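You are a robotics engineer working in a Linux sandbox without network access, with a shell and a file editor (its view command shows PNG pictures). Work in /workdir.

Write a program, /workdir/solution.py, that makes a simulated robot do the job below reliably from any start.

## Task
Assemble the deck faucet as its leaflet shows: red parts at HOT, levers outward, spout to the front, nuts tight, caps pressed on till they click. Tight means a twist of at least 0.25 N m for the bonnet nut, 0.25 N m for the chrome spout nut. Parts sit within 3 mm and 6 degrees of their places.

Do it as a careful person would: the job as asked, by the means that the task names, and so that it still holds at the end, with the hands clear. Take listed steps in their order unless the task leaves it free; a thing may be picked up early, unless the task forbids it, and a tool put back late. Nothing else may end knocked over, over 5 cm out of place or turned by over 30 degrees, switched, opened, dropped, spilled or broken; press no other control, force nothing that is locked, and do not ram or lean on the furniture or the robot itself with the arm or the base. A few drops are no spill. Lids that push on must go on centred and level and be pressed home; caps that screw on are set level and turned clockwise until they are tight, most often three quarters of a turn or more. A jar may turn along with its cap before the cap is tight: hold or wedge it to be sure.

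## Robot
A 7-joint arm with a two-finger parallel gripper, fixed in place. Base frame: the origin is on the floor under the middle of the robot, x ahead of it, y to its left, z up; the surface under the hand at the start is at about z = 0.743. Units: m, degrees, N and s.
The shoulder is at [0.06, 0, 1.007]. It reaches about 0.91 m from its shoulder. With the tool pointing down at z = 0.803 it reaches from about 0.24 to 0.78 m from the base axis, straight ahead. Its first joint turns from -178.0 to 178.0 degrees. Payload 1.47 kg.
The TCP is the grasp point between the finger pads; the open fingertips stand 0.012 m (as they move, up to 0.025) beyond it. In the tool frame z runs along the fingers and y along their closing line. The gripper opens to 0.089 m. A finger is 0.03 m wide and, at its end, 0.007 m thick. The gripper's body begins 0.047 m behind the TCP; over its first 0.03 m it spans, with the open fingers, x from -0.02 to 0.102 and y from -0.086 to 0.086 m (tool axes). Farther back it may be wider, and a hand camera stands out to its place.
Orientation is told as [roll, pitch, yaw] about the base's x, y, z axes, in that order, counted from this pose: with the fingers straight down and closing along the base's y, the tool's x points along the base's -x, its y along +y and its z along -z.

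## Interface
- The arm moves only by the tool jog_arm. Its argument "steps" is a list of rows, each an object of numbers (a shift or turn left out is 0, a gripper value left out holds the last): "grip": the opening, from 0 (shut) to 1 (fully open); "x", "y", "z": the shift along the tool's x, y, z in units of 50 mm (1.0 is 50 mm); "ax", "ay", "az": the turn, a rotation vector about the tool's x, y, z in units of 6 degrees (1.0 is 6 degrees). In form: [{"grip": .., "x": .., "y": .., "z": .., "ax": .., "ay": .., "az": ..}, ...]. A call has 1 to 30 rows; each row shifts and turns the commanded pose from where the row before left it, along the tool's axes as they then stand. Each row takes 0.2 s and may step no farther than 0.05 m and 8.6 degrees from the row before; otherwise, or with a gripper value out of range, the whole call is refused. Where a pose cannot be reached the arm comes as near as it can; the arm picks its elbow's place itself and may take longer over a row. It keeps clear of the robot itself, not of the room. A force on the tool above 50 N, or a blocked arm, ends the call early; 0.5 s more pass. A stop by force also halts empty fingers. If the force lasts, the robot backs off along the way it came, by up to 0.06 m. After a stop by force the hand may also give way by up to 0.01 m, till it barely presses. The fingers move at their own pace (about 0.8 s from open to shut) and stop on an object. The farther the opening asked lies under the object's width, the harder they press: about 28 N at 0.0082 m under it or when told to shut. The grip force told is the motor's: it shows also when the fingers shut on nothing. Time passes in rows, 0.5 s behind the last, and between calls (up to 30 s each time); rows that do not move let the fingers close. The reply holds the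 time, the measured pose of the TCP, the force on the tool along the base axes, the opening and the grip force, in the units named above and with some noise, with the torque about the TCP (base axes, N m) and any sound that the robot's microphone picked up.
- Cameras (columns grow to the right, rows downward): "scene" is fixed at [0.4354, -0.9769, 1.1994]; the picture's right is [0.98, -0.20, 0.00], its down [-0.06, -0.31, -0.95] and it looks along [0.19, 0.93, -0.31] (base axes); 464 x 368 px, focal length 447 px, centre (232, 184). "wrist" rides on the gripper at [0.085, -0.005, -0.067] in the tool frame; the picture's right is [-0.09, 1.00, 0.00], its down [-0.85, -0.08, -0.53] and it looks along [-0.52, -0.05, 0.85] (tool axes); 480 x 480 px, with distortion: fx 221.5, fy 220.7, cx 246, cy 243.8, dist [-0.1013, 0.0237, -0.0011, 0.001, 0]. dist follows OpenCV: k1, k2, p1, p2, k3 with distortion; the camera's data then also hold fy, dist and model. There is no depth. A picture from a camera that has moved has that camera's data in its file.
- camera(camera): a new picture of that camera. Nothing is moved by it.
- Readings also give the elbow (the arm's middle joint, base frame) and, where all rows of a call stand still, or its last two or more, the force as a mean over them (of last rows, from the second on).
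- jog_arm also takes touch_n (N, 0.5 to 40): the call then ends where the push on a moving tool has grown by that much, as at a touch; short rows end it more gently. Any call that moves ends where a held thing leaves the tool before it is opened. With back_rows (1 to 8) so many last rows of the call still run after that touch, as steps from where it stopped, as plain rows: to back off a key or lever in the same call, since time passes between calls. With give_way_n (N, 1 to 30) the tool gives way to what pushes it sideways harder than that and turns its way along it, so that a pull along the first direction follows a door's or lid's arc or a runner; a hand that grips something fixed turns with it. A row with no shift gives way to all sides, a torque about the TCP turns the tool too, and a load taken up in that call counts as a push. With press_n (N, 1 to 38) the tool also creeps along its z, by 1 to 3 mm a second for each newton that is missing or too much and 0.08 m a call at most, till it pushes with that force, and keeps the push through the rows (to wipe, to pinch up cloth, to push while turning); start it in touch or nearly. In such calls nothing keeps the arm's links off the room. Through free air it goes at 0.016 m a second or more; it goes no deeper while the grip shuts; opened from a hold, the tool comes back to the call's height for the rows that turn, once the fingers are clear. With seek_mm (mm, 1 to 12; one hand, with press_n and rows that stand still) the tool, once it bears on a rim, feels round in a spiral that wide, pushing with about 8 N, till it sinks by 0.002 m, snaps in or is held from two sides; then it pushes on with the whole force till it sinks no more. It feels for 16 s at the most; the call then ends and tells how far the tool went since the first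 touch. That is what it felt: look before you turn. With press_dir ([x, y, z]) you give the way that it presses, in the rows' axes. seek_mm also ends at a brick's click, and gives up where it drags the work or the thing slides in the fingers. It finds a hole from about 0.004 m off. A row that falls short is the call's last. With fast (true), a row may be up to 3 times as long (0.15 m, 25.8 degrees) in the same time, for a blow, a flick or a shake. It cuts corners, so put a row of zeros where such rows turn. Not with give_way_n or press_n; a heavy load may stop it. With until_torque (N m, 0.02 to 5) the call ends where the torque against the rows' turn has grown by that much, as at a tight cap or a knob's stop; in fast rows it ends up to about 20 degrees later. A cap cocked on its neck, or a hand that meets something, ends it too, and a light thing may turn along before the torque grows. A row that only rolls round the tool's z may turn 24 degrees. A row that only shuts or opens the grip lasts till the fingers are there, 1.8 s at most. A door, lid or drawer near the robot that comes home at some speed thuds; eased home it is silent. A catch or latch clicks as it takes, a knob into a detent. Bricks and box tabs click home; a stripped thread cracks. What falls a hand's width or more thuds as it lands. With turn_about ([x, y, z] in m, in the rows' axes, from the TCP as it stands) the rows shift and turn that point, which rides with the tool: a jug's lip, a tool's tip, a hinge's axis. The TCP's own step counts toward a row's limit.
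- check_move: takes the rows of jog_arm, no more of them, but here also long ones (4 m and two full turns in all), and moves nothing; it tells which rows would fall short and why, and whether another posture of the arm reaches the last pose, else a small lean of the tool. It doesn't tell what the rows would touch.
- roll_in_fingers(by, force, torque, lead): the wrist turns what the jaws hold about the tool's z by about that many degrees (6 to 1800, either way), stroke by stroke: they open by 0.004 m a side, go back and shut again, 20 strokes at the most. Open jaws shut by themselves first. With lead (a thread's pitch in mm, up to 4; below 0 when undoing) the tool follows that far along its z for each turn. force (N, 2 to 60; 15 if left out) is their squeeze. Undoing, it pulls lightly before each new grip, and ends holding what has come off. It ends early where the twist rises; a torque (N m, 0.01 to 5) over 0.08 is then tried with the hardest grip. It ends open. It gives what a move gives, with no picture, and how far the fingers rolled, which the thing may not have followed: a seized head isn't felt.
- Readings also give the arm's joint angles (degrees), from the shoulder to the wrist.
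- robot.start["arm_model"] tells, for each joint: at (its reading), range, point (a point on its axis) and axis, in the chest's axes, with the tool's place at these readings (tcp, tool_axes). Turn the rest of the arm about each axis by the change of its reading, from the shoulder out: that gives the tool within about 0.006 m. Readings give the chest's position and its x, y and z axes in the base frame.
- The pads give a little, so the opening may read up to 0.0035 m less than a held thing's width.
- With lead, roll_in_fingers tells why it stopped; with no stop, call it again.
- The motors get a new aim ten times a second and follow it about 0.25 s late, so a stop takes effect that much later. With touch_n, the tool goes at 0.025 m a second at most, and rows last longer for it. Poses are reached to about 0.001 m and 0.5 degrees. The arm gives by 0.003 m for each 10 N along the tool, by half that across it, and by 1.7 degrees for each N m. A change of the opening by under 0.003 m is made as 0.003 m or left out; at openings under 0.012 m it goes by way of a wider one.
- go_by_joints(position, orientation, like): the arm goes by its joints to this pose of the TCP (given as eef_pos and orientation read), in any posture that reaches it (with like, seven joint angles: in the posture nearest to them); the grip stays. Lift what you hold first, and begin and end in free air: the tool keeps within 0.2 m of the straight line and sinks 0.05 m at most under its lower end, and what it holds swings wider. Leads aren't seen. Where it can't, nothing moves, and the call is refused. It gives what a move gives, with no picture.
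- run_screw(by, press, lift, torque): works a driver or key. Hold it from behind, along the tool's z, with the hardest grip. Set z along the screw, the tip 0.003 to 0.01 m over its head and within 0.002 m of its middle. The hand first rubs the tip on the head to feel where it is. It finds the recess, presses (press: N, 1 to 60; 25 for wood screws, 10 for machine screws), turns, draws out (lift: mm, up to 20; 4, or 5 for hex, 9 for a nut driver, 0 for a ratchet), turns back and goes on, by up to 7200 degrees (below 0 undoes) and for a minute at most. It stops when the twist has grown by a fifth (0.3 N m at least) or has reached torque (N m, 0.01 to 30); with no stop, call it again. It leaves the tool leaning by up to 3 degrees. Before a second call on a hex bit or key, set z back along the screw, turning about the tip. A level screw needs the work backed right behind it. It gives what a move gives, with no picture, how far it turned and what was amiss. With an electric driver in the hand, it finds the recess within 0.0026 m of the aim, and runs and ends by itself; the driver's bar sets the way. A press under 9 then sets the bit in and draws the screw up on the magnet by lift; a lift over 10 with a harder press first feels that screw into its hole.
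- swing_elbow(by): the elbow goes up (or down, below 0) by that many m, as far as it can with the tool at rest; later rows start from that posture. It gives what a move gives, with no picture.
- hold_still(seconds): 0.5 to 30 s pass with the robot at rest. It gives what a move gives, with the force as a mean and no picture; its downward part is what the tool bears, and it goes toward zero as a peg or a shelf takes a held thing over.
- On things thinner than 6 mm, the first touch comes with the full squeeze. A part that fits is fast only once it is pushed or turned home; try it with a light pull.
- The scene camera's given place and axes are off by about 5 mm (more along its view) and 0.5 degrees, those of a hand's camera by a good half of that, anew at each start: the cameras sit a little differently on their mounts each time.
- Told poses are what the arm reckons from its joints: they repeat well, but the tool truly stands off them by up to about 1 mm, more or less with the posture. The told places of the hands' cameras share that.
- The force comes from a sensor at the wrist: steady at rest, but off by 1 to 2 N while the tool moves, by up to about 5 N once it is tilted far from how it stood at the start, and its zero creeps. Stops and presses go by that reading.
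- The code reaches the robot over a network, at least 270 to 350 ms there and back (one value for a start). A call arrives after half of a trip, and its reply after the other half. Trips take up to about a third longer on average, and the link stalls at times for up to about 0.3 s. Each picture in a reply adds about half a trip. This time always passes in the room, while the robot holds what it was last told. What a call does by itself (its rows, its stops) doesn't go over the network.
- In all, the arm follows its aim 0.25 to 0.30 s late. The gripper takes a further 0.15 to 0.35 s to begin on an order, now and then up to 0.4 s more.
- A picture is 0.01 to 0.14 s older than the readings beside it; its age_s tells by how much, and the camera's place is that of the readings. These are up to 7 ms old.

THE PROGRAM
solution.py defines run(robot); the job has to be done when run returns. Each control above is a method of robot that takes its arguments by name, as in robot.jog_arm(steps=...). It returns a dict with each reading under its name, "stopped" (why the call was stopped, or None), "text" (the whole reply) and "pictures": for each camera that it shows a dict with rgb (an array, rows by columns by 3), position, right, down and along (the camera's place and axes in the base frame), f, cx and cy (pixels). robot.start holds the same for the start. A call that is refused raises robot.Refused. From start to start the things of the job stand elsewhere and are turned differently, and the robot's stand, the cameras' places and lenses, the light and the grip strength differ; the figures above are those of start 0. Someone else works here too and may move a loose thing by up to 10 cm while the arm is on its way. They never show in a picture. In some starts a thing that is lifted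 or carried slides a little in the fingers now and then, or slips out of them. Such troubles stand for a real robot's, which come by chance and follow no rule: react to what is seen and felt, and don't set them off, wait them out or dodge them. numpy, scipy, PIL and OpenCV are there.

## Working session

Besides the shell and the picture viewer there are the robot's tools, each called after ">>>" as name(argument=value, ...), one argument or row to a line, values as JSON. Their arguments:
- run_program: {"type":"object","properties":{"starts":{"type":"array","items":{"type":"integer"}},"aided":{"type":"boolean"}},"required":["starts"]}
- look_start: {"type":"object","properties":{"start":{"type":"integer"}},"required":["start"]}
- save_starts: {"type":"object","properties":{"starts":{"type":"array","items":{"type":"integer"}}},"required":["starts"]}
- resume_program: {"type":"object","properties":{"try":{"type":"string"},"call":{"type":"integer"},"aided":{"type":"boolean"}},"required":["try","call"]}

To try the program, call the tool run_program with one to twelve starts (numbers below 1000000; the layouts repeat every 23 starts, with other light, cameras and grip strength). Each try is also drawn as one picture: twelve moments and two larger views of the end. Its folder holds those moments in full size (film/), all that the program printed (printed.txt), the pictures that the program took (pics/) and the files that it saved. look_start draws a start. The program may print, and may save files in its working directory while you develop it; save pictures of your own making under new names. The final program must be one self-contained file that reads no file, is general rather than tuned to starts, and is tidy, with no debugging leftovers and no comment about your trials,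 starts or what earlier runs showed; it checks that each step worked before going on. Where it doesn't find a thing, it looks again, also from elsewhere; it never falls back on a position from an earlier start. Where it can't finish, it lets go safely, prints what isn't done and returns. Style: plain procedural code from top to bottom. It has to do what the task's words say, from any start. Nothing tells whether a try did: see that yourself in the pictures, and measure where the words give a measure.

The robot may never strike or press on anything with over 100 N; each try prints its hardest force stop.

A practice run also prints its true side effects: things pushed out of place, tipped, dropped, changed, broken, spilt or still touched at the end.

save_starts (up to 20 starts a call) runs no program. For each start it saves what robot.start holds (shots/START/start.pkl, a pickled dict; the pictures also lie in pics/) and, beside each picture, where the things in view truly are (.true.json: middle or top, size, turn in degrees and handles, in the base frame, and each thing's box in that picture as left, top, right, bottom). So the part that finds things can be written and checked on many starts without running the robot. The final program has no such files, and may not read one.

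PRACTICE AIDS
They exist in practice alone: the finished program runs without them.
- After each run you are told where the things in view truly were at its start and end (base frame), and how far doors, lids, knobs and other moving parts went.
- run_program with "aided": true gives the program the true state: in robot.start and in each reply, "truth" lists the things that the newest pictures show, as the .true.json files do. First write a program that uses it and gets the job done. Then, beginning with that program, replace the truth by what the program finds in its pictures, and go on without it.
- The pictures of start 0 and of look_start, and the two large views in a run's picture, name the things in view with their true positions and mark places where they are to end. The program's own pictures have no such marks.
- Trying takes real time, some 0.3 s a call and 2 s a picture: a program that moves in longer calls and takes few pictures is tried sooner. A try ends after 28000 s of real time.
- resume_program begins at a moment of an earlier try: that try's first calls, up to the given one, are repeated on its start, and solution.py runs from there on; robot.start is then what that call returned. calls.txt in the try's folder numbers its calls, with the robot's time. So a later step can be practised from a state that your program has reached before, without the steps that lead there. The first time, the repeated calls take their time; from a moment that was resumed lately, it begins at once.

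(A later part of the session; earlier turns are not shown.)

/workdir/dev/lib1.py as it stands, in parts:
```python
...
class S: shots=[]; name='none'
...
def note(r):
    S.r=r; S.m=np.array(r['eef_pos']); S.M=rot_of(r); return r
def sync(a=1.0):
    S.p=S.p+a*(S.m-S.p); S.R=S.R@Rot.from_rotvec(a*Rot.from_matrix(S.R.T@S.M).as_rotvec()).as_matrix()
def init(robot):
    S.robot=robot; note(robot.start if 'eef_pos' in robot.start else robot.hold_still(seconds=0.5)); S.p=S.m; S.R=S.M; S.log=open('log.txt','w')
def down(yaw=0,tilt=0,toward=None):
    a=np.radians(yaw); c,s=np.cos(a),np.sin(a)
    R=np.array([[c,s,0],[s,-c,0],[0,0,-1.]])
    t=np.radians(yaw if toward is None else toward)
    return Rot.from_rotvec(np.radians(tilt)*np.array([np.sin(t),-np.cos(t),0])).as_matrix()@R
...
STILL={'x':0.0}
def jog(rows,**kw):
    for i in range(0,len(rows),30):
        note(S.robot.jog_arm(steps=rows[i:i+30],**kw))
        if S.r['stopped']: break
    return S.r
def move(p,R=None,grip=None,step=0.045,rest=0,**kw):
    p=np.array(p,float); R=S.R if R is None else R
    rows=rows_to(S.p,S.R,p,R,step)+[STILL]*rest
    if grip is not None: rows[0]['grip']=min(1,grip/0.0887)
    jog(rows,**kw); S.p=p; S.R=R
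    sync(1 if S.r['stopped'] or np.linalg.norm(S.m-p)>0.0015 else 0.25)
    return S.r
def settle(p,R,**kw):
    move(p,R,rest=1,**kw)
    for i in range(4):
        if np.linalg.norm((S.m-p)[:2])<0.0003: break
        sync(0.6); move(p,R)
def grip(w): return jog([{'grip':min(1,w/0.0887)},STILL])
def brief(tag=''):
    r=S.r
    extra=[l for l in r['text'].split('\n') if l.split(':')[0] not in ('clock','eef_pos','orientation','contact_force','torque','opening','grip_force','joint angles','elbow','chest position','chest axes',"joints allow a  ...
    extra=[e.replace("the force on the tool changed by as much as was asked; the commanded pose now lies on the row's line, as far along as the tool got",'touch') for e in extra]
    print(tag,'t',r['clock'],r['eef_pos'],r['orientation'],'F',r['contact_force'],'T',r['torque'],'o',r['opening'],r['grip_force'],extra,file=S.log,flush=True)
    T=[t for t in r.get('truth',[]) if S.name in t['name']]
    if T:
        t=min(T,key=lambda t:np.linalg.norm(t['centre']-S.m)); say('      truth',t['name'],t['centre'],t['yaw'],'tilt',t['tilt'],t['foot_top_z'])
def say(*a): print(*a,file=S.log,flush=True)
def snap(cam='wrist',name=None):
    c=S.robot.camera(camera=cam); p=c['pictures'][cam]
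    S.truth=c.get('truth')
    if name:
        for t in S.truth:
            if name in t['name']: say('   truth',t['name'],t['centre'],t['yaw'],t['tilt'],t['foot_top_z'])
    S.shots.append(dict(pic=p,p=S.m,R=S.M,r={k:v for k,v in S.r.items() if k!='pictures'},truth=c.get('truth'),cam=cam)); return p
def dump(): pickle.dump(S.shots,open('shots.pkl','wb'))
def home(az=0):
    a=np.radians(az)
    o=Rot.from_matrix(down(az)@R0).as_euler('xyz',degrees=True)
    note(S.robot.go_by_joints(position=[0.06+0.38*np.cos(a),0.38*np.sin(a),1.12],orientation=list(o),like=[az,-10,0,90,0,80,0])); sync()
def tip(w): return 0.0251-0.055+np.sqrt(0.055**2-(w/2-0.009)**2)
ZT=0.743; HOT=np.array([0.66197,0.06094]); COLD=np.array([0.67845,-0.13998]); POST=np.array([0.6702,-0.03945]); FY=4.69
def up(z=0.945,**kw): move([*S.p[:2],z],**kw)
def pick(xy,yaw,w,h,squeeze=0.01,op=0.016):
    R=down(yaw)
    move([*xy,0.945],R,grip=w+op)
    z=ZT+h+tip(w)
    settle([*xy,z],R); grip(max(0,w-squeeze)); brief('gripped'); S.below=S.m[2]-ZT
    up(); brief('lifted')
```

```bash
cd /workdir; R=$(ls -d runs/* | tail -1); cat $R/log.txt | grep -v cover; tail -1 $R/calls.txt
```

```text
gripped t 13.7 [0.5193, 0.1302, 0.7766] [0.0, -0.1, -159.8] F [-0.1, 0.0, 0.0] T [-0.01, -0.01, 0.0] o 0.0192 28.4 ['mean force: [-0.06, 0.09, -0.01]']
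      truth rubber valve seat [0.52, 0.131, 0.751] -129.0 tilt 0 [0.743, 0.759]
lifted t 15.4 [0.519, 0.1298, 0.9449] [0.0, -0.1, -159.8] F [-0.1, -0.1, -0.2] T [0.01, -0.02, 0.0] o 0.0192 28.3 []
      truth rubber valve seat [0.52, 0.13, 0.919] -129.0 tilt 0 [0.911, 0.927]
hover t 18.5 [0.6629, 0.0612, 0.8702] [0.1, 0.1, -175.3] F [-0.2, -0.2, -0.3] T [0.02, -0.03, 0.01] o 0.0192 27.9 []
      truth rubber valve seat [0.664, 0.061, 0.844] -145.0 tilt 0 [0.836, 0.852]
seek t 23.6 [0.6605, 0.0619, 0.8619] [0.5, 0.1, -175.3] F [0.0, -1.0, 1.4] T [-0.01, -0.04, 0.01] o 0.0192 28.1 ['mean force: [-0.79, -0.75, 4.73]', 'the tool went since the first touch: [-0.0026, 0.0005, -0.0084]', 'stopped in row 3: it sank and bears again, or is held from two sides; the commanded pose is now the measured one']
      truth rubber valve seat [0.662, 0.062, 0.836] -145.0 tilt 0 [0.828, 0.844]
open t 25.3 [0.6605, 0.0619, 0.8619] [0.5, 0.1, -175.3] F [-0.3, -0.1, 0.6] T [0.01, -0.05, 0.01] o 0.03 0.1 ['mean force: [-0.28, -0.3, 0.64]']
      truth rubber valve seat [0.662, 0.061, 0.815] -144.0 tilt 0 [0.807, 0.823]
   truth rubber valve seat [0.662, 0.061, 0.815] -144.0 0 [0.807, 0.823]
   truth rubber valve seat [0.661, 0.277, 0.751] -112.0 0 [0.743, 0.759]
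gripped t 37.8 [0.661, 0.2765, 0.7764] [0.0, 0.1, -159.9] F [-0.3, -0.4, 0.4] T [0.06, -0.05, 0.0] o 0.0192 28.1 ['mean force: [-0.13, -0.21, 0.28]']
      truth rubber valve seat [0.661, 0.276, 0.751] -112.0 tilt 0 [0.743, 0.759]
lifted t 39.6 [0.6608, 0.2765, 0.9452] [0.0, 0.1, -159.9] F [-0.4, -0.2, 0.2] T [0.03, -0.06, 0.01] o 0.0192 28.8 []
      truth rubber valve seat [0.66, 0.276, 0.919] -112.0 tilt 0 [0.911, 0.927]
hover t 48.3 [0.6796, -0.1391, 0.8705] [0.1, -0.1, -175.3] F [-0.3, -0.2, 0.1] T [0.02, -0.05, 0.0] o 0.0192 28.3 []
      truth rubber valve seat [0.679, -0.139, 0.845] -128.0 tilt 0 [0.837, 0.853]
seek t 51.7 [0.6789, -0.1394, 0.8621] [0.1, 0.1, -175.2] F [0.4, -0.5, 0.6] T [-0.04, 0.08, 0.0] o 0.0192 28.2 ['mean force: [-1.88, -0.42, 4.12]', 'the tool went since the first touch: [-0.0007, 0.0, -0.0066]', 'stopped in row 3: it sank and bears again, or is held from two sides; the commanded pose is now the measured one']
      truth rubber valve seat [0.679, -0.139, 0.836] -127.0 tilt 0 [0.828, 0.844]
open t 53.4 [0.6789, -0.1393, 0.862] [0.1, 0.1, -175.2] F [0.2, 0.2, -0.1] T [-0.03, 0.04, 0.01] o 0.0296 0.1 ['mean force: [0.26, -0.03, 0.03]']
      truth rubber valve seat [0.678, -0.14, 0.815] -129.0 tilt 0 [0.807, 0.823]
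   truth rubber valve seat [0.662, 0.061, 0.815] -144.0 0 [0.807, 0.823]
   truth rubber valve seat [0.678, -0.14, 0.815] -129.0 0 [0.807, 0.823]
gripped t 63.1 [0.6329, -0.3011, 0.8014] [0.1, 0.1, -175.8] F [-0.2, -0.6, 0.1] T [0.06, -0.02, 0.01] o 0.0087 27.7 ['mean force: [-0.27, -0.44, -0.03]']
      truth red valve cartridge [0.633, -0.301, 0.77] -86.0 tilt 1 [0.743, 0.796]
lifted t 64.9 [0.6328, -0.3011, 0.9454] [0.1, 0.2, -175.8] F [-0.1, 0.3, -0.3] T [-0.05, -0.01, 0.0] o 0.0087 27.5 []
      truth red valve cartridge [0.633, -0.301, 0.914] -86.0 tilt 1 [0.887, 0.94]
over t 68.4 [0.6624, 0.0604, 0.9448] [0.1, 0.0, -175.3] F [-0.3, 0.0, -0.5] T [0.0, -0.04, 0.01] o 0.0087 28.1 []
      truth red valve cartridge [0.662, 0.06, 0.913] -86.0 tilt 5 [0.885, 0.941]
hover t 72.8 [0.6618, 0.0611, 0.8959] [0.1, 0.0, -175.3] F [-0.2, 0.3, -0.2] T [-0.04, -0.03, 0.01] o 0.0087 28.1 []
      truth red valve cartridge [0.661, 0.061, 0.864] -86.0 tilt 5 [0.836, 0.892]
   truth red valve cartridge [0.661, 0.061, 0.864] -86.0 5 [0.836, 0.892]
   truth blue valve cartridge [0.601, 0.222, 0.769] -102.0 0 [0.743, 0.796]
seek t 76.9 [0.664, 0.0612, 0.8821] [-0.1, 0.5, -175.3] F [0.3, 0.3, 1.2] T [-0.02, -0.04, 0.01] o 0.0087 28.1 ['mean force: [0.72, 0.38, 4.4]', 'the tool went since the first touch: [0.0002, 0.0, -0.0053]', 'stopped in row 3: it sank and bears again, or is held from two sides; the commanded pose is now the measured one']
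      truth red valve cartridge [0.663, 0.061, 0.85] -86.0 tilt 4 [0.823, 0.878]
open t 78.5 [0.664, 0.0612, 0.8821] [-0.1, 0.5, -175.3] F [0.2, 0.1, 0.4] T [-0.01, 0.04, 0.0] o 0.03 0.1 ['mean force: [0.13, 0.18, 0.49]']
      truth red valve cartridge [0.663, 0.061, 0.85] -86.0 tilt 4 [0.823, 0.878]
   truth red valve cartridge [0.663, 0.061, 0.85] -86.0 4 [0.823, 0.878]
   truth blue valve cartridge [0.601, 0.222, 0.769] -102.0 0 [0.743, 0.796]
gripped t 89.8 [0.6007, 0.222, 0.8017] [-0.1, -0.1, 168.1] F [-0.1, 0.4, 0.0] T [-0.04, -0.01, 0.01] o 0.0087 27.8 ['mean force: [-0.07, 0.28, 0.09]']
      truth blue valve cartridge [0.601, 0.222, 0.769] -102.0 tilt 0 [0.743, 0.796]
lifted t 91.5 [0.6004, 0.2223, 0.9449] [0.0, -0.3, 168.2] F [0.1, 0.1, -1.0] T [-0.02, 0.02, 0.01] o 0.0087 28.5 []
      truth blue valve cartridge [0.6, 0.222, 0.913] -102.0 tilt 0 [0.886, 0.939]
over t 94.3 [0.6781, -0.1401, 0.9451] [0.0, 0.1, -175.3] F [0.0, 0.1, -0.3] T [-0.02, 0.02, 0.01] o 0.0087 28.3 []
      truth blue valve cartridge [0.676, -0.14, 0.913] -85.0 tilt 10 [0.884, 0.942]
hover t 98.9 [0.6783, -0.1402, 0.8966] [0.0, 0.1, -175.3] F [-0.3, 0.0, -0.1] T [0.0, -0.05, 0.01] o 0.0087 28.0 []
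      truth blue valve cartridge [0.676, -0.14, 0.865] -85.0 tilt 10 [0.836, 0.893]
   truth red valve cartridge [0.663, 0.061, 0.85] -86.0 4 [0.823, 0.878]
   truth blue valve cartridge [0.676, -0.14, 0.865] -85.0 10 [0.836, 0.893]
seek t 108.0 [0.6812, -0.1387, 0.8823] [0.9, 0.4, -175.4] F [-0.8, 0.1, 0.7] T [-0.03, -0.07, 0.02] o 0.0087 28.3 ['mean force: [1.24, 0.29, 6.71]', 'the tool went since the first touch: [0.001, 0.0014, -0.0119]', 'stopped in row 3: it sank and bears again, or is held from two sides; the commanded pose is now the measured one']
      truth blue valve cartridge [0.68, -0.139, 0.851] -85.0 tilt 5 [0.823, 0.879]
open t 109.9 [0.6812, -0.1387, 0.8824] [1.0, 0.4, -175.4] F [-0.4, 0.1, 0.5] T [-0.02, -0.05, 0.01] o 0.03 0.1 ['mean force: [-0.45, 0.07, 0.5]']
      truth blue valve cartridge [0.68, -0.139, 0.851] -85.0 tilt 5 [0.823, 0.879]
   truth red valve cartridge [0.663, 0.061, 0.85] -86.0 4 [0.823, 0.878]
   truth blue valve cartridge [0.68, -0.139, 0.851] -85.0 5 [0.823, 0.879]
67 112.6 s jog_arm
```

```bash
cd /workdir && cat >> dev/lib1.py <<'EOF'
def tr(tag):
    T=[t for t in S.r.get('truth',[]) if S.name in t['name']]
    t=min(T,key=lambda t:np.linalg.norm(t['centre']-S.m))
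    say(tag,S.r['clock'],'o',S.r['opening'],S.r['grip_force'],'in tool',np.round(1000*S.M.T@(t['centre']-S.m),1),'yaw',round((t['yaw']-S.r['orientation'][2])%360),'tilt',t['tilt'],S.r['stopped'] or '')
EOF
cat dev/lib1.py > solution.py; cat >> solution.py <<'EOF'
def run(robot):
    init(robot)
    home(0)
    T={t['name']:t for t in robot.start['truth']}
    S.name='cart'
    global ZT
    for nm,w,h in (('blue',0.009,0.034),('red',0.018,0.018)):
        t=T[nm+' valve cartridge']; xy=np.array(t['centre'][:2]); ZT=t['foot_top_z'][0]; yaw=t['yaw']+90
        pick(xy,yaw,w,h,0.02); tr('lift')
        for i in range(2): jog([STILL]*10); tr('still')
        for st in (0.01,0.045):
            for d in ([-0.1,0],[-0.1,0.1],[0,0.1],[0,0]):
                move([*(xy+d*np.array([1,-np.sign(xy[1])])),0.945],step=st); tr('%s %s'%(st,d))
        for y in (30,0): move(S.p,down(yaw+y)); tr('yaw')
        for i in range(2):
            move([0.5,-xy[1],0.945]); tr('far'); move([*xy,0.945]); tr('back')
        move([*xy,ZT+S.below+0.004]); move([*xy,ZT+S.below-0.004],step=0.001,touch_n=3); grip(0.03); tr('put'); up()
EOF
```

```text
(no output)
```

>>> run_program(
  starts=[0,3,5],
  aided=true,
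)

```text
start 0: the program ran to its end; ended at 125 s after 54 calls; force stops 0; side effects: none; picture: runs/009_start0/film.png
truly, at the start (base frame, m): rubber valve seat middle [0.52, 0.131, 0.751], turned -129.0 degrees; red valve cartridge middle [0.633, -0.301, 0.769], turned -86.0 degrees; chrome valve cover middle [0.72, 0.17, 0.759], turned -69.0 degrees; faucet lever middle [0.672, 0.382, 0.751], turned 19.0 degrees; white bearing ring middle [0.488, 0.096, 0.747], turned -87.0 degrees; rubber valve seat middle [0.661, 0.277, 0.751], turned -112.0 degrees; blue valve cartridge middle [0.601, 0.222, 0.769], turned -102.0 degrees; chrome valve cover middle [0.877, -0.268, 0.759], turned -99.0 degrees; faucet lever middle [0.805, -0.418, 0.751], turned 30.0 degrees; white bearing ring middle [0.549, -0.323, 0.747], turned -39.0 degrees; swing spout middle [0.55, -0.047, 0.778], turned 5.0 degrees; bonnet nut middle [0.615, 0.168, 0.75], turned -56.0 degrees; red index button middle [0.559, -0.214, 0.749], turned -90.0 degrees; bonnet nut middle [0.693, -0.356, 0.75], turned -75.0 degrees; blue index button middle [0.657, -0.242, 0.749], turned -104.0 degrees; chrome spout nut middle [0.839, -0.217, 0.749], turned -55.0 degrees
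truly, at the end (base frame, m): rubber valve seat middle [0.52, 0.131, 0.751], turned -129.0 degrees; red valve cartridge middle [0.633, -0.301, 0.769], turned -86.0 degrees; faucet lever middle [0.672, 0.382, 0.751], turned 19.0 degrees; white bearing ring middle [0.488, 0.096, 0.747], turned -87.0 degrees; rubber valve seat middle [0.661, 0.277, 0.751], turned -112.0 degrees; blue valve cartridge middle [0.601, 0.222, 0.769], turned -102.0 degrees; chrome valve cover middle [0.877, -0.268, 0.759], turned -99.0 degrees; faucet lever middle [0.805, -0.418, 0.751], turned 30.0 degrees; white bearing ring middle [0.549, -0.323, 0.747], turned -39.0 degrees; swing spout middle [0.55, -0.047, 0.778], turned 5.0 degrees; bonnet nut middle [0.615, 0.168, 0.75], turned -56.0 degrees; red index button middle [0.559, -0.214, 0.749], turned -90.0 degrees; bonnet nut middle [0.693, -0.356, 0.75], turned -75.0 degrees; blue index button middle [0.657, -0.242, 0.749], turned -104.0 degrees; chrome spout nut middle [0.839, -0.217, 0.749], turned -55.0 degrees; faucet leaflet middle [0.886, 0.052, 0.88], turned -83.0 degrees

start 3: the program ran to its end; ended at 133 s after 57 calls; force stops 0; side effects: none; picture: runs/009_start3/film.png
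truly, at the start (base frame, m): rubber valve seat middle [0.573, -0.048, 0.747], turned -125.0 degrees; red valve cartridge middle [0.538, -0.434, 0.767], turned -74.0 degrees; chrome valve cover middle [0.705, 0.015, 0.756], turned -67.0 degrees; faucet lever middle [0.599, 0.253, 0.747], turned -32.0 degrees; white bearing ring middle [0.47, -0.021, 0.743], turned -101.0 degrees; rubber valve seat middle [0.569, -0.331, 0.747], turned -70.0 degrees; blue valve cartridge middle [0.654, 0.07, 0.767], turned -139.0 degrees; chrome valve cover middle [0.772, -0.426, 0.756], turned -108.0 degrees; faucet lever middle [0.724, -0.541, 0.747], turned -26.0 degrees; white bearing ring middle [0.524, 0.087, 0.743], turned -78.0 degrees; swing spout middle [0.514, -0.148, 0.776], turned -8.0 degrees; bonnet nut middle [0.389, -0.331, 0.746], turned -67.0 degrees; red index button middle [0.62, 0.01, 0.745], turned -71.0 degrees; bonnet nut middle [0.554, -0.485, 0.746], turned -125.0 degrees; blue index button middle [0.457, -0.282, 0.745], turned -101.0 degrees; chrome spout nut middle [0.748, 0.12, 0.745], turned -130.0 degrees
truly, at the end (base frame, m): rubber valve seat middle [0.573, -0.048, 0.747], turned -125.0 degrees; red valve cartridge middle [0.537, -0.434, 0.767], turned -74.0 degrees; chrome valve cover middle [0.705, 0.015, 0.756], turned -67.0 degrees; faucet lever middle [0.599, 0.253, 0.747], turned -32.0 degrees; white bearing ring middle [0.47, -0.021, 0.743], turned -101.0 degrees; rubber valve seat middle [0.569, -0.331, 0.747], turned -70.0 degrees; blue valve cartridge middle [0.655, 0.069, 0.767], turned -139.0 degrees; chrome valve cover middle [0.772, -0.426, 0.756], turned -108.0 degrees; faucet lever middle [0.724, -0.541, 0.747], turned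 -26.0 degrees; white bearing ring middle [0.524, 0.087, 0.743], turned -78.0 degrees; swing spout middle [0.514, -0.148, 0.776], turned -8.0 degrees; bonnet nut middle [0.389, -0.331, 0.746], turned -67.0 degrees; red index button middle [0.62, 0.01, 0.745], turned -71.0 degrees; bonnet nut middle [0.554, -0.485, 0.746], turned -125.0 degrees; blue index button middle [0.457, -0.282, 0.745], turned -101.0 degrees; chrome spout nut middle [0.748, 0.12, 0.745], turned -130.0 degrees

start 5: the program ran to its end; ended at 133 s after 57 calls; force stops 0; side effects: none; picture: runs/009_start5/film.png
truly, at the start (base frame, m): rubber valve seat middle [0.501, 0.026, 0.748], turned -92.0 degrees; red valve cartridge middle [0.625, -0.367, 0.767], turned -74.0 degrees; chrome valve cover middle [0.734, 0.037, 0.756], turned -97.0 degrees; faucet lever middle [0.782, 0.216, 0.748], turned -10.0 degrees; white bearing ring middle [0.58, -0.031, 0.744], turned -92.0 degrees; rubber valve seat middle [0.572, -0.3, 0.748], turned -119.0 degrees; blue valve cartridge middle [0.65, 0.118, 0.767], turned -126.0 degrees; chrome valve cover middle [0.672, -0.46, 0.756], turned -141.0 degrees; faucet lever middle [0.619, -0.626, 0.748], turned 17.0 degrees; white bearing ring middle [0.467, -0.254, 0.744], turned -76.0 degrees; swing spout middle [0.521, -0.162, 0.775], turned -16.0 degrees; bonnet nut middle [0.678, 0.018, 0.747], turned -114.0 degrees; red index button middle [0.481, -0.406, 0.746], turned -74.0 degrees; bonnet nut middle [0.586, -0.421, 0.747], turned -83.0 degrees; blue index button middle [0.47, 0.081, 0.746], turned -138.0 degrees; chrome spout nut middle [0.755, 0.162, 0.746], turned -83.0 degrees
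truly, at the end (base frame, m): rubber valve seat middle [0.501, 0.026, 0.748], turned -92.0 degrees; red valve cartridge middle [0.626, -0.368, 0.767], turned -80.0 degrees; chrome valve cover middle [0.734, 0.037, 0.756], turned -97.0 degrees; faucet lever middle [0.782, 0.216, 0.748], turned -10.0 degrees; white bearing ring middle [0.58, -0.031, 0.744], turned -92.0 degrees; rubber valve seat middle [0.572, -0.3, 0.748], turned -119.0 degrees; blue valve cartridge middle [0.65, 0.118, 0.767], turned -126.0 degrees; chrome valve cover middle [0.672, -0.46, 0.756], turned -141.0 degrees; faucet lever middle [0.619, -0.626, 0.748], turned 17.0 degrees; white bearing ring middle [0.467, -0.254, 0.744], turned -76.0 degrees; swing spout middle [0.521, -0.162, 0.775], turned -16.0 degrees; bonnet nut middle [0.678, 0.018, 0.747], turned -114.0 degrees; red index button middle [0.481, -0.406, 0.746], turned -74.0 degrees; bonnet nut middle [0.586, -0.421, 0.747], turned -83.0 degrees; blue index button middle [0.47, 0.081, 0.746], turned -138.0 degrees; chrome spout nut middle [0.755, 0.162, 0.746], turned -83.0 degrees
```

```bash
cd /workdir; for R in $(ls -d runs/* | tail -3); do echo $R; cat $R/log.txt | grep "in tool"; done
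```

```text
runs/009_start0
lift 17.2 o 0.0087 27.2 in tool [-0.1 -0.1 31.7] yaw 90 tilt 0 
still 20.1 o 0.0087 28.1 in tool [-0.6  0.2 32.4] yaw 90 tilt 1 
still 22.9 o 0.0087 27.7 in tool [-0.6  0.2 32.3] yaw 90 tilt 0 
0.01 [-0.1, 0] 25.8 o 0.0087 28.0 in tool [-0.1  0.1 31.8] yaw 90 tilt 0 
0.01 [-0.1, 0.1] 28.8 o 0.0087 27.8 in tool [-0.8 -0.5 32.2] yaw 90 tilt 0 
0.01 [0, 0.1] 31.7 o 0.0087 27.8 in tool [ 0.1 -0.4 32.3] yaw 90 tilt 0 
0.01 [0, 0] 34.8 o 0.0087 27.7 in tool [-0.8 -0.4 32.4] yaw 90 tilt 0 
0.045 [-0.1, 0] 36.4 o 0.0087 28.0 in tool [-0.7  0.3 31.6] yaw 90 tilt 0 
0.045 [-0.1, 0.1] 37.8 o 0.0087 27.5 in tool [ 0.  -0.  32.2] yaw 90 tilt 0 
0.045 [0, 0.1] 39.4 o 0.0087 28.2 in tool [-0.5 -0.2 32.2] yaw 90 tilt 0 
0.045 [0, 0] 40.9 o 0.0087 28.1 in tool [-0.5 -0.4 32.2] yaw 90 tilt 0 
yaw 42.5 o 0.0087 27.6 in tool [-0.8 -0.1 32.3] yaw 90 tilt 0 
yaw 44.2 o 0.0087 27.8 in tool [-0.  -0.1 32. ] yaw 90 tilt 0 
far 47.2 o 0.0087 28.1 in tool [-0.8 -0.4 32.1] yaw 90 tilt 0 
back 50.3 o 0.0087 27.8 in tool [-0.3  0.1 31.9] yaw 90 tilt 0 
far 53.3 o 0.0087 28.0 in tool [-0.6  0.5 31.6] yaw 90 tilt 0 
back 56.4 o 0.0087 28.2 in tool [-0.1 -0.2 31.6] yaw 90 tilt 0 
put 62.3 o 0.03 0.0 in tool [-0.1 -0.  32.8] yaw 90 tilt 0 
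lift 74.0 o 0.0181 28.1 in tool [ 0.  -0.7 16.9] yaw 90 tilt 0 
still 76.9 o 0.0181 27.8 in tool [ 0.1  0.5 16.5] yaw 90 tilt 0 
still 79.7 o 0.0181 28.2 in tool [ 0.1  0.5 16.5] yaw 90 tilt 0 
0.01 [-0.1, 0] 82.8 o 0.0181 27.6 in tool [-0.1 -0.1 16.7] yaw 90 tilt 0 
0.01 [-0.1, 0.1] 85.8 o 0.0181 27.7 in tool [ 0.3 -0.4 17.3] yaw 90 tilt 0 
0.01 [0, 0.1] 88.9 o 0.0181 27.9 in tool [-0.5 -0.3 17. ] yaw 90 tilt 0 
0.01 [0, 0] 91.9 o 0.0181 27.8 in tool [-0.5 -0.3 17.2] yaw 90 tilt 0 
0.045 [-0.1, 0] 93.4 o 0.0181 28.0 in tool [ 0.1  0.6 16.7] yaw 90 tilt 0 
0.045 [-0.1, 0.1] 94.8 o 0.0181 27.8 in tool [-0.2 -0.5 16.9] yaw 90 tilt 0 
0.045 [0, 0.1] 96.3 o 0.0181 27.9 in tool [ 0.   0.1 16.8] yaw 90 tilt 0 
0.045 [0, 0] 97.8 o 0.0181 28.2 in tool [-0.6  0.5 17.3] yaw 90 tilt 0 
yaw 99.4 o 0.0181 28.2 in tool [-0.3  0.5 16.8] yaw 90 tilt 0 
yaw 101.1 o 0.0181 27.3 in tool [-0.2  0.2 17.1] yaw 90 tilt 0 
far 104.7 o 0.0181 27.9 in tool [-0.3  0.  16.8] yaw 90 tilt 0 
back 108.4 o 0.0181 28.1 in tool [-0.2  0.6 16.6] yaw 90 tilt 0 
far 112.0 o 0.0181 28.0 in tool [-0.2  0.2 16.2] yaw 90 tilt 0 
back 116.5 o 0.0181 27.9 in tool [-0.3  0.1 17. ] yaw 90 tilt 0 
put 123.0 o 0.0296 0.1 in tool [ 0.9 -0.8 16.2] yaw 90 tilt 0 
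runs/009_start3
lift 17.7 o 0.0096 27.6 in tool [ 0.  -0.7 30.9] yaw 90 tilt 1 
still 20.6 o 0.0096 27.8 in tool [-0.1 -0.6 31.4] yaw 90 tilt 1 
still 23.5 o 0.0096 27.8 in tool [-0.1 -0.6 31.3] yaw 90 tilt 1 
0.01 [-0.1, 0] 26.5 o 0.0096 28.6 in tool [ 0.8 -0.3 30.3] yaw 90 tilt 1 
0.01 [-0.1, 0.1] 29.6 o 0.0096 28.1 in tool [ 0.9 -0.5 31.3] yaw 90 tilt 1 
0.01 [0, 0.1] 32.5 o 0.0096 28.1 in tool [ 0.8 -0.4 31.1] yaw 90 tilt 0 
0.01 [0, 0] 35.4 o 0.0096 28.3 in tool [ 0.7 -0.5 30.7] yaw 90 tilt 0 
0.045 [-0.1, 0] 37.0 o 0.0096 27.7 in tool [ 0.  -0.3 30.4] yaw 90 tilt 0 
0.045 [-0.1, 0.1] 38.5 o 0.0096 28.5 in tool [ 0.5  0.3 31.2] yaw 90 tilt 0 
0.045 [0, 0.1] 40.0 o 0.0096 27.5 in tool [ 0.7 -0.1 30.7] yaw 90 tilt 0 
0.045 [0, 0] 41.6 o 0.0096 28.5 in tool [-0.1 -0.7 30.9] yaw 90 tilt 0 
yaw 43.3 o 0.0096 27.6 in tool [ 0.9 -0.4 31.1] yaw 90 tilt 1 
yaw 45.1 o 0.0096 27.8 in tool [ 0.5 -0.6 31. ] yaw 90 tilt 1 
far 47.1 o 0.0096 27.9 in tool [ 0.7 -0.4 31. ] yaw 90 tilt 1 
back 49.1 o 0.0096 28.3 in tool [ 0.3 -0.8 30.4] yaw 90 tilt 1 
far 51.1 o 0.0096 27.9 in tool [ 0.3 -0.9 31.5] yaw 90 tilt 1 
back 53.1 o 0.0096 28.6 in tool [ 0.5  0.2 30.8] yaw 90 tilt 1 
put 59.1 o 0.0296 0.0 in tool [ 0.5  0.1 31. ] yaw 90 tilt 0 
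lift 74.6 o 0.0192 27.8 in tool [-1.2  0.2 16.4] yaw 90 tilt 0 
still 77.5 o 0.0192 28.1 in tool [-1.1 -0.7 16. ] yaw 90 tilt 0 
still 80.4 o 0.0192 28.1 in tool [-1.1 -0.7 16. ] yaw 90 tilt 0 
0.01 [-0.1, 0] 83.5 o 0.0192 27.6 in tool [-1.3 -0.1 16.1] yaw 90 tilt 0 
0.01 [-0.1, 0.1] 86.4 o 0.0192 27.9 in tool [-0.9  0.  16.3] yaw 90 tilt 0 
0.01 [0, 0.1] 89.3 o 0.0192 27.8 in tool [-1.5 -0.5 16.8] yaw 90 tilt 0 
0.01 [0, 0] 92.2 o 0.0192 28.1 in tool [-1.2  0.  16.6] yaw 90 tilt 0 
0.045 [-0.1, 0] 93.9 o 0.0192 27.7 in tool [-0.6  0.4 16.8] yaw 90 tilt 0 
0.045 [-0.1, 0.1] 95.4 o 0.0192 27.2 in tool [-1.   0.3 16. ] yaw 90 tilt 0 
0.045 [0, 0.1] 96.9 o 0.0192 27.5 in tool [-1.7  0.1 15.9] yaw 90 tilt 0 
0.045 [0, 0] 99.2 o 0.0192 27.3 in tool [-1.1 -0.2 16.6] yaw 90 tilt 0 
yaw 101.1 o 0.0192 27.9 in tool [-1.1  0.4 16.5] yaw 90 tilt 0 
yaw 102.8 o 0.0192 27.7 in tool [-1.5 -0.3 16.7] yaw 90 tilt 1 
far 107.9 o 0.0192 28.1 in tool [-1.1  0.3 16.7] yaw 90 tilt 0 
back 113.0 o 0.0192 28.0 in tool [-0.8 -0.3 16.4] yaw 90 tilt 0 
far 118.7 o 0.0192 27.7 in tool [-1.6 -0.1 16.1] yaw 90 tilt 0 
back 124.6 o 0.0192 28.1 in tool [-0.7  0.3 16.4] yaw 90 tilt 0 
put 130.5 o 0.03 0.2 in tool [-1.5  0.1 16.4] yaw 90 tilt 0 
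runs/009_start5
lift 17.2 o 0.0092 27.5 in tool [ 0.1  1.  32.3] yaw 90 tilt 1 
still 20.1 o 0.0092 28.0 in tool [ 0.1  0.8 32.5] yaw 90 tilt 1 
still 23.0 o 0.0092 27.9 in tool [ 0.1  0.8 32.5] yaw 90 tilt 1 
0.01 [-0.1, 0] 26.1 o 0.0092 27.5 in tool [-0.3  0.9 31.9] yaw 90 tilt 1 
0.01 [-0.1, 0.1] 29.2 o 0.0092 27.9 in tool [-0.5  0.4 32.3] yaw 90 tilt 1 
0.01 [0, 0.1] 32.2 o 0.0092 27.3 in tool [-0.5  0.9 32.1] yaw 90 tilt 1 
0.01 [0, 0] 35.1 o 0.0088 27.7 in tool [ 0.2  0.9 33.6] yaw 90 tilt 0 
0.045 [-0.1, 0] 36.7 o 0.0088 28.5 in tool [ 0.1  0.7 33.8] yaw 90 tilt 0 
0.045 [-0.1, 0.1] 38.3 o 0.0088 27.7 in tool [-0.4  1.3 33.8] yaw 90 tilt 0 
0.045 [0, 0.1] 39.7 o 0.0088 28.1 in tool [-0.7  0.8 33.2] yaw 90 tilt 0 
0.045 [0, 0] 41.4 o 0.0088 27.7 in tool [-0.3  1.  33. ] yaw 90 tilt 0 
yaw 43.0 o 0.0088 27.9 in tool [-1.2  1.8 33.5] yaw 90 tilt 0 
yaw 44.9 o 0.0088 27.8 in tool [-0.2  1.8 33. ] yaw 90 tilt 0 
far 48.0 o 0.0088 28.0 in tool [-0.6  1.2 33.8] yaw 90 tilt 0 
back 51.0 o 0.0088 27.6 in tool [-0.2  1.6 33.2] yaw 90 tilt 0 
far 53.3 o 0.0088 27.8 in tool [-0.6  0.8 32.9] yaw 90 tilt 0 
back 55.6 o 0.0088 28.2 in tool [-0.3  0.7 33.9] yaw 90 tilt 0 
put 62.1 o 0.0299 0.1 in tool [-0.5  0.7 33.4] yaw 90 tilt 0 
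lift 79.1 o 0.018 28.0 in tool [ 0.6  1.7 16.6] yaw 89 tilt 0 
still 82.7 o 0.018 27.8 in tool [ 0.6  1.7 16.4] yaw 89 tilt 0 
still 85.6 o 0.018 27.8 in tool [ 0.6  1.7 16.4] yaw 89 tilt 0 
0.01 [-0.1, 0] 88.5 o 0.018 27.8 in tool [ 1.   1.4 16.2] yaw 89 tilt 0 
0.01 [-0.1, 0.1] 91.3 o 0.018 27.3 in tool [ 0.4  0.9 16.4] yaw 89 tilt 0 
0.01 [0, 0.1] 94.2 o 0.018 28.2 in tool [ 0.3  1.5 16.3] yaw 89 tilt 0 
0.01 [0, 0] 97.3 o 0.018 27.9 in tool [ 0.1  1.6 16.9] yaw 89 tilt 0 
0.045 [-0.1, 0] 99.0 o 0.018 27.5 in tool [ 0.2  0.4 16.3] yaw 89 tilt 0 
0.045 [-0.1, 0.1] 100.5 o 0.018 27.2 in tool [ 1.   1.4 16.3] yaw 89 tilt 0 
0.045 [0, 0.1] 101.9 o 0.018 28.0 in tool [ 0.9  1.8 17. ] yaw 89 tilt 0 
0.045 [0, 0] 103.4 o 0.018 27.5 in tool [ 0.6  1.3 16.6] yaw 89 tilt 0 
yaw 105.1 o 0.018 27.9 in tool [-0.3  1.  16.2] yaw 89 tilt 0 
yaw 106.8 o 0.018 28.3 in tool [ 0.   1.2 16.8] yaw 89 tilt 0 
far 111.1 o 0.018 27.6 in tool [ 2.7  1.7 16.6] yaw 89 tilt 0 
back 116.2 o 0.018 27.5 in tool [ 0.4  1.7 16.7] yaw 84 tilt 0 
far 121.2 o 0.018 27.8 in tool [ 2.9  1.9 15.9] yaw 84 tilt 0 
back 125.5 o 0.018 27.3 in tool [ 0.   1.3 16.5] yaw 84 tilt 0 
put 131.7 o 0.0299 0.0 in tool [ 0.5  1.2 16.8] yaw 84 tilt 0 
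```

```bash
cd /workdir && sed -i 's/0\.945/0.99/g' dev/lib1.py && cat >> dev/lib1.py <<'EOF'
def find(name,near=None):
    T=[t for t in S.r['truth'] if name in t['name'] and t['foot_top_z'][0]<ZT+0.02]
    return min(T,key=lambda t:np.linalg.norm(np.array(t['centre'][:2])-(near if near is not None else S.m[:2])))
def azim(xy): return np.degrees(np.arctan2(xy[1],xy[0]-0.06))
def unit(a): return np.array([np.cos(np.radians(a)),np.sin(np.radians(a))])
def stage(xy,w,tilt,to,yaw=None,toyaw=None):
    yaw=azim(xy) if yaw is None else yaw; toyaw=azim(to) if toyaw is None else toyaw
    R=down(yaw,tilt); c=np.array([-0.015,0,tip(w)])
    p=np.array([*xy,ZT+0.003])-R@c
    move([*(np.array([0.06,0])+0.62*unit(azim(xy))),0.99],R,grip=w+0.014)
    move(p+[0,0,0.05],R); settle(p,R); brief('at'); say(S.r['joint angles']); grip(0); brief('gripped'); up(0.85); brief('lifted')
    R=down(toyaw,tilt); p=np.array([*to,ZT+0.003])-R@c
    move(p+[0,0,0.1],R); move(p+[0,0,0.005],R); brief('over');say(S.r['joint angles']); move(p-[0,0,0.004],R,step=0.001,touch_n=3); brief('set'); grip(w+0.014); up(0.85); brief('left')
    move([*S.p[:2],0.99],down(toyaw))
def over(tg,z,yaw=FY):
    R=down(yaw); move([*tg,0.99],R); settle([*tg,z+S.below+0.002],R); brief('hover'); snap()
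def seek(f=8,mm=3): jog([STILL]*3,press_n=f,seek_mm=mm); brief('seek'); sync()
def leave(w): grip(w+0.012); brief('open'); up(S.p[2]+0.04); brief('left'); snap(); up()
EOF
cat dev/lib1.py > solution.py; cat >> solution.py <<'EOF'
def run(robot):
    init(robot)
    home(0)
    S.name='seat'
    for xy,tg in (([0.52,0.131],HOT),([0.661,0.277],COLD)):
        pick(xy,20,0.020,0.009,0.02); over(tg,0.8357); seek(6); leave(0.02)
    S.name='cart'
    for xy,yaw,tg in (([0.633,-0.301],4,HOT),([0.601,0.222],-12,COLD)):
        pick(xy,yaw,0.009,0.034); over(tg,0.8357); seek(10); leave(0.02)
    S.name='bonnet'
    say('BONNET',len(S.shots))
    pick([0.615,0.168],10,0.040,0.003); over(HOT,0.842); seek(6)
    for i in range(5):
        for k in range(3):
            jog([{'az':2.5}]*2,press_n=4,until_torque=0.3); brief('turn'); sync()
            if S.r['stopped']: break
        if S.r['stopped']: break
        grip(0.05); move(S.p,down(FY+90)); grip(0)
    leave(0.04)
    pick([0.693,-0.356],-29,0.040,0.003); over(COLD,0.842,FY-90); seek(6)
    note(robot.roll_in_fingers(by=720,force=15,torque=0.35,lead=1.5)); brief('roll'); sync()
    leave(0.04)
    dump()
EOF
```

```text
(no output)
```

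>>> run_program(
  starts=[0],
  aided=true,
)

```text
start 0: the program ran to its end; ended at 321 s after 133 calls; force stops 0; side effects: none; picture: runs/010_start0/film.png
truly, at the start (base frame, m): rubber valve seat middle [0.52, 0.131, 0.751], turned -129.0 degrees; red valve cartridge middle [0.633, -0.301, 0.769], turned -86.0 degrees; chrome valve cover middle [0.72, 0.17, 0.759], turned -69.0 degrees; faucet lever middle [0.672, 0.382, 0.751], turned 19.0 degrees; white bearing ring middle [0.488, 0.096, 0.747], turned -87.0 degrees; rubber valve seat middle [0.661, 0.277, 0.751], turned -112.0 degrees; blue valve cartridge middle [0.601, 0.222, 0.769], turned -102.0 degrees; chrome valve cover middle [0.877, -0.268, 0.759], turned -99.0 degrees; faucet lever middle [0.805, -0.418, 0.751], turned 30.0 degrees; white bearing ring middle [0.549, -0.323, 0.747], turned -39.0 degrees; swing spout middle [0.55, -0.047, 0.778], turned 5.0 degrees; bonnet nut middle [0.615, 0.168, 0.75], turned -56.0 degrees; red index button middle [0.559, -0.214, 0.749], turned -90.0 degrees; bonnet nut middle [0.693, -0.356, 0.75], turned -75.0 degrees; blue index button middle [0.657, -0.242, 0.749], turned -104.0 degrees; chrome spout nut middle [0.839, -0.217, 0.749], turned -55.0 degrees
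truly, at the end (base frame, m): red valve cartridge middle [0.661, 0.061, 0.85], turned -86.0 degrees; chrome valve cover middle [0.72, 0.17, 0.759], turned -69.0 degrees; faucet lever middle [0.672, 0.382, 0.751], turned 19.0 degrees; white bearing ring middle [0.488, 0.096, 0.747], turned -87.0 degrees; blue valve cartridge middle [0.679, -0.14, 0.85], turned -85.0 degrees; chrome valve cover middle [0.877, -0.268, 0.759], turned -99.0 degrees; faucet lever middle [0.805, -0.418, 0.751], turned 30.0 degrees; white bearing ring middle [0.549, -0.323, 0.747], turned -39.0 degrees; swing spout middle [0.55, -0.047, 0.778], turned 5.0 degrees; bonnet nut middle [0.662, 0.061, 0.842], turned -152.0 degrees; red index button middle [0.559, -0.214, 0.749], turned -90.0 degrees; bonnet nut middle [0.678, -0.14, 0.841], turned -130.0 degrees; blue index button middle [0.657, -0.242, 0.749], turned -104.0 degrees; chrome spout nut middle [0.839, -0.217, 0.749], turned -55.0 degrees; black dome cap middle [0.696, 0.298, 0.751], turned -88.0 degrees; faucet leaflet middle [0.886, 0.052, 0.88], turned -83.0 degrees
```

```bash
cd /workdir; R=$(ls -d runs/* | tail -1); cat $R/log.txt | grep -A1 "^seek" | head -12;  cat $R/log.txt | sed -n '/BONNET/,$p'; tail -1 $R/calls.txt
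```

```text
seek t 29.0 [0.6614, 0.0599, 0.8618] [-0.5, 0.7, -175.0] F [-0.4, 0.2, 1.0] T [0.0, -0.06, 0.0] o 0.0192 28.2 ['mean force: [-0.14, -0.36, 5.42]', 'the tool went since the first touch: [-0.0007, -0.0012, 0.0001]', 'stopped in row 3: it sank and bears again, or is held from two sides; the commanded pose is now the measured one']
      truth rubber valve seat [0.662, 0.06, 0.836] -144.0 tilt 1 [0.828, 0.844]
--
seek t 61.9 [0.6774, -0.1394, 0.862] [0.4, 0.8, -175.1] F [-0.5, -0.4, 0.9] T [0.04, -0.03, 0.02] o 0.0192 27.9 ['mean force: [-1.16, 0.3, 4.77]', 'the tool went since the first touch: [-0.0013, 0.0002, 0.0001]', 'stopped in row 3: it sank and bears again, or is held from two sides; the commanded pose is now the measured one']
      truth rubber valve seat [0.678, -0.14, 0.836] -128.0 tilt 1 [0.828, 0.844]
--
seek t 107.9 [0.6604, 0.0603, 0.8813] [-0.5, 0.9, -176.2] F [6.1, 2.2, 6.5] T [0.03, -0.21, 0.08] o 0.0087 27.9 ['mean force: [1.12, -0.69, 6.94]', 'the tool went since the first touch: [-0.002, -0.0004, -0.0006]']
      truth red valve cartridge [0.661, 0.061, 0.85] -86.0 tilt 1 [0.823, 0.877]
--
seek t 139.1 [0.6787, -0.14, 0.8823] [-0.1, -0.1, -175.0] F [-0.2, 0.4, 0.6] T [-0.03, -0.03, 0.0] o 0.0087 28.1 ['mean force: [-1.6, 0.43, 4.59]', 'the tool went since the first touch: [0.0001, 0.0, -0.0086]', 'stopped in row 3: it sank and bears again, or is held from two sides; the commanded pose is now the measured one']
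      truth blue valve cartridge [0.679, -0.14, 0.85] -85.0 tilt 0 [0.823, 0.876]
--
BONNET 8
gripped t 151.2 [0.6152, 0.1679, 0.7697] [0.0, 0.1, -169.7] F [-0.2, 0.3, 0.0] T [-0.03, -0.03, 0.01] o 0.0395 24.2 ['mean force: [-0.15, 0.26, 0.09]']
      truth bonnet nut [0.615, 0.168, 0.75] -56.0 tilt 0 [0.743, 0.758]
lifted t 153.2 [0.6148, 0.1682, 0.9911] [0.0, 0.1, -169.7] F [-0.2, 0.2, -0.1] T [-0.03, -0.03, 0.0] o 0.0395 24.6 []
      truth bonnet nut [0.615, 0.168, 0.971] -56.0 tilt 0 [0.964, 0.979]
hover t 156.4 [0.6621, 0.0607, 0.8699] [0.1, -0.1, -175.4] F [-0.5, 0.0, -0.2] T [-0.01, -0.07, 0.01] o 0.0395 24.9 []
      truth bonnet nut [0.662, 0.061, 0.851] -61.0 tilt 0 [0.843, 0.858]
seek t 162.3 [0.662, 0.061, 0.8634] [0.1, 0.9, -174.7] F [-0.2, 0.0, 0.5] T [0.01, -0.1, 0.02] o 0.0395 24.1 ['mean force: [-1.2, -0.34, 4.65]', 'the tool went since the first touch: [-0.0003, 0.0, 0.0]', 'stopped in row 3: it sank and bears again, or is held from two sides; the commanded pose is now the measured one']
      truth bonnet nut [0.662, 0.061, 0.844] -61.0 tilt 0 [0.836, 0.851]
turn t 163.5 [0.662, 0.0608, 0.8632] [-0.1, 0.9, 154.9] F [-1.3, 0.2, 3.8] T [-0.19, 0.09, 0.05] o 0.0395 24.5 []
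      truth bonnet nut [0.662, 0.061, 0.844] -91.0 tilt 0 [0.836, 0.851]
turn t 164.8 [0.6619, 0.0605, 0.863] [-0.4, 0.4, 125.3] F [-0.1, 0.2, 2.5] T [-0.15, 0.14, -0.01] o 0.0395 24.1 []
      truth bonnet nut [0.662, 0.061, 0.844] -121.0 tilt 0 [0.836, 0.851]
turn t 166.0 [0.6619, 0.0601, 0.863] [-0.5, 0.2, 95.3] F [0.2, -1.2, 3.5] T [-0.03, 0.29, 0.04] o 0.0391 24.6 []
      truth bonnet nut [0.662, 0.061, 0.844] -151.0 tilt 0 [0.836, 0.851]
turn t 177.6 [0.6619, 0.0608, 0.8614] [0.3, 0.3, -115.4] F [-2.0, -0.3, 5.0] T [0.01, 0.08, 0.04] o 0.0395 27.4 []
      truth bonnet nut [0.662, 0.061, 0.843] 179.0 tilt 0 [0.836, 0.851]
turn t 178.9 [0.6619, 0.0608, 0.8612] [0.2, 0.3, -145.4] F [-1.3, -0.4, 3.6] T [0.02, 0.06, 0.04] o 0.0395 27.5 []
      truth bonnet nut [0.662, 0.061, 0.843] 149.0 tilt 0 [0.836, 0.851]
turn t 180.1 [0.662, 0.0608, 0.8611] [0.1, 0.4, -175.2] F [-1.6, 0.4, 3.2] T [-0.06, 0.0, 0.05] o 0.0395 27.8 []
      truth bonnet nut [0.662, 0.061, 0.843] 119.0 tilt 0 [0.836, 0.851]
turn t 188.2 [0.6622, 0.061, 0.8588] [-0.1, 0.2, -115.8] F [-2.1, 0.2, 4.0] T [-0.06, 0.0, 0.05] o 0.0395 28.0 []
      truth bonnet nut [0.662, 0.061, 0.843] 89.0 tilt 0 [0.836, 0.851]
turn t 189.4 [0.6623, 0.0609, 0.8587] [-0.1, 0.2, -145.6] F [-1.8, 0.0, 3.9] T [-0.06, 0.0, 0.05] o 0.0395 28.2 []
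      truth bonnet nut [0.662, 0.061, 0.843] 59.0 tilt 0 [0.835, 0.85]
turn t 190.7 [0.6621, 0.0608, 0.8587] [-0.1, 0.1, -175.7] F [-1.6, 0.4, 3.4] T [-0.09, -0.01, 0.04] o 0.0395 28.4 []
      truth bonnet nut [0.662, 0.061, 0.843] 29.0 tilt 0 [0.835, 0.85]
turn t 199.2 [0.662, 0.0607, 0.8565] [-0.1, 0.0, -115.2] F [-2.4, 0.0, 4.7] T [-0.04, 0.07, 0.04] o 0.0391 27.6 []
      truth bonnet nut [0.662, 0.061, 0.843] -1.0 tilt 0 [0.835, 0.85]
turn t 200.5 [0.6621, 0.0607, 0.8563] [-0.1, 0.0, -145.4] F [-1.8, -0.4, 3.7] T [0.0, 0.0, 0.04] o 0.0391 27.9 []
      truth bonnet nut [0.662, 0.061, 0.843] -32.0 tilt 0 [0.835, 0.85]
turn t 201.7 [0.6621, 0.0606, 0.8562] [-0.1, 0.0, -175.5] F [-1.5, 0.1, 3.7] T [-0.04, 0.02, 0.04] o 0.0391 27.7 []
      truth bonnet nut [0.662, 0.061, 0.842] -62.0 tilt 0 [0.835, 0.85]
turn t 209.6 [0.6619, 0.0607, 0.8538] [0.0, 0.0, -115.0] F [-2.7, 0.0, 4.3] T [-0.04, 0.09, 0.04] o 0.0391 28.0 []
      truth bonnet nut [0.662, 0.061, 0.842] -92.0 tilt 0 [0.835, 0.85]
turn t 210.8 [0.662, 0.0607, 0.8536] [-0.1, -0.1, -144.9] F [-2.7, -0.7, 4.6] T [0.01, 0.06, 0.04] o 0.0391 27.9 []
      truth bonnet nut [0.662, 0.061, 0.842] -122.0 tilt 0 [0.835, 0.85]
turn t 212.1 [0.662, 0.0608, 0.8536] [-0.1, -0.1, -175.2] F [-1.6, 0.0, 3.2] T [-0.04, 0.08, 0.05] o 0.0391 28.2 []
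      truth bonnet nut [0.662, 0.061, 0.842] -152.0 tilt 0 [0.835, 0.85]
open t 221.0 [0.6618, 0.0611, 0.8513] [-0.1, 0.0, -85.0] F [0.1, 0.1, 0.6] T [-0.01, 0.01, 0.0] o 0.0524 0.0 ['mean force: [-0.05, 0.07, 0.54]']
      truth bonnet nut [0.662, 0.061, 0.842] -152.0 tilt 0 [0.835, 0.85]
left t 222.1 [0.6618, 0.0606, 0.8908] [-0.1, 0.0, -85.0] F [-0.2, -0.1, 0.2] T [0.0, -0.03, 0.0] o 0.0524 0.1 []
      truth bonnet nut [0.662, 0.061, 0.842] -152.0 tilt 0 [0.835, 0.85]
gripped t 238.3 [0.6929, -0.3552, 0.7699] [0.2, 0.2, 151.3] F [0.0, 0.3, 0.1] T [-0.04, 0.03, 0.0] o 0.0384 27.8 ['mean force: [0.13, 0.24, 0.04]']
      truth bonnet nut [0.694, -0.355, 0.75] -74.0 tilt 0 [0.743, 0.758]
lifted t 239.7 [0.6915, -0.3549, 0.7808] [0.2, 0.1, 151.3] F [0.1, -0.1, -0.2] T [0.02, 0.0, 0.0] o 0.0384 27.4 ['out of reach, approached as far as the arm can: row 1 (row 1: the arm is stretched; short by 0.033 m and 0.0 degrees)']
      truth bonnet nut [0.692, -0.355, 0.761] -74.0 tilt 0 [0.754, 0.769]
hover t 245.0 [0.6784, -0.14, 0.8703] [0.0, 0.0, 94.5] F [-0.1, 0.3, -0.3] T [-0.04, -0.02, 0.0] o 0.0384 27.7 []
      truth bonnet nut [0.679, -0.141, 0.851] -131.0 tilt 0 [0.843, 0.858]
seek t 263.5 [0.6782, -0.1397, 0.8627] [-0.4, 0.1, 94.7] F [2.4, -0.1, 1.3] T [-0.03, -0.02, -0.04] o 0.0384 27.8 ['mean force: [0.24, -0.56, 4.98]', 'the tool went since the first touch: [-0.0002, 0.0, -0.0009]']
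      truth bonnet nut [0.678, -0.14, 0.844] -131.0 tilt 0 [0.836, 0.851]
roll t 315.9 [0.6781, -0.1402, 0.8588] [-0.9, 0.3, 95.0] F [-0.3, 0.5, 0.2] T [-0.07, -0.04, -0.01] o 0.058 0.0 ['mean force: [-0.26, 0.31, 0.31]', 'fingers rolled: 720.0', 'strokes: 6']
      truth bonnet nut [0.678, -0.14, 0.841] -130.0 tilt 0 [0.834, 0.848]
open t 317.4 [0.6781, -0.1403, 0.8587] [-0.9, 0.3, 95.0] F [-0.5, 0.5, 0.2] T [-0.06, -0.07, -0.01] o 0.0521 0.1 ['mean force: [-0.38, 0.35, 0.34]']
      truth bonnet nut [0.678, -0.14, 0.841] -130.0 tilt 0 [0.834, 0.848]
left t 318.8 [0.6782, -0.1405, 0.8993] [-0.9, 0.3, 95.0] F [-0.4, 0.5, 0.4] T [-0.07, -0.06, 0.0] o 0.0521 0.1 []
      truth bonnet nut [0.678, -0.14, 0.841] -130.0 tilt 0 [0.834, 0.848]
133 320.9 s jog_arm
```

```bash
cd /workdir && cat dev/lib1.py > solution.py; cat >> solution.py <<'EOF'
def run(robot):
    init(robot)
    S.name='bonnet'
    settle([*COLD,0.8605],down(FY-90),grip=0.05); snap(); grip(0); brief('g')
    for i in range(2):
        note(robot.roll_in_fingers(by=1080,force=15,torque=0.35,lead=1.3)); brief('roll'); sync()
        say({k:v for k,v in S.r.items() if k not in ('truth','text')})
        if S.r['fingers rolled']<1000: break
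    leave(0.04)
    R=down(FY+150)
    move([*HOT,0.99],down(FY));move([*HOT,0.99],R); z=0.8612
    for i in range(10):
        settle([*HOT,z],R); grip(0)
        jog([{'az':2.5,'z':0.0013/24/0.05}]*10,until_torque=0.3); brief('turn'); z-=0.0013*150/360
        if S.r['stopped']: break
        S.R=down(FY); sync(0.3); grip(0.05)
    sync()
    for i in range(3): jog([{'az':0.2}]*5+[STILL]*2,until_torque=0.3); brief('more')
    sync()
    leave(0.04)
    S.name='cover'; say('COVER')
    move(S.p,down(FY))
    pick([0.72,0.17],70,0.049,0.012); over(HOT,0.850); S.name='cover'
    move([*HOT,0.81+S.below],step=0.001,touch_n=3); brief('down')
    jog([STILL]*8,press_n=20); brief('press'); sync()
    leave(0.049)
    stage(np.array([0.877,-0.268]),0.049,45,np.array([0.55,-0.47]))
    dump()
EOF
```

```text
(no output)
```

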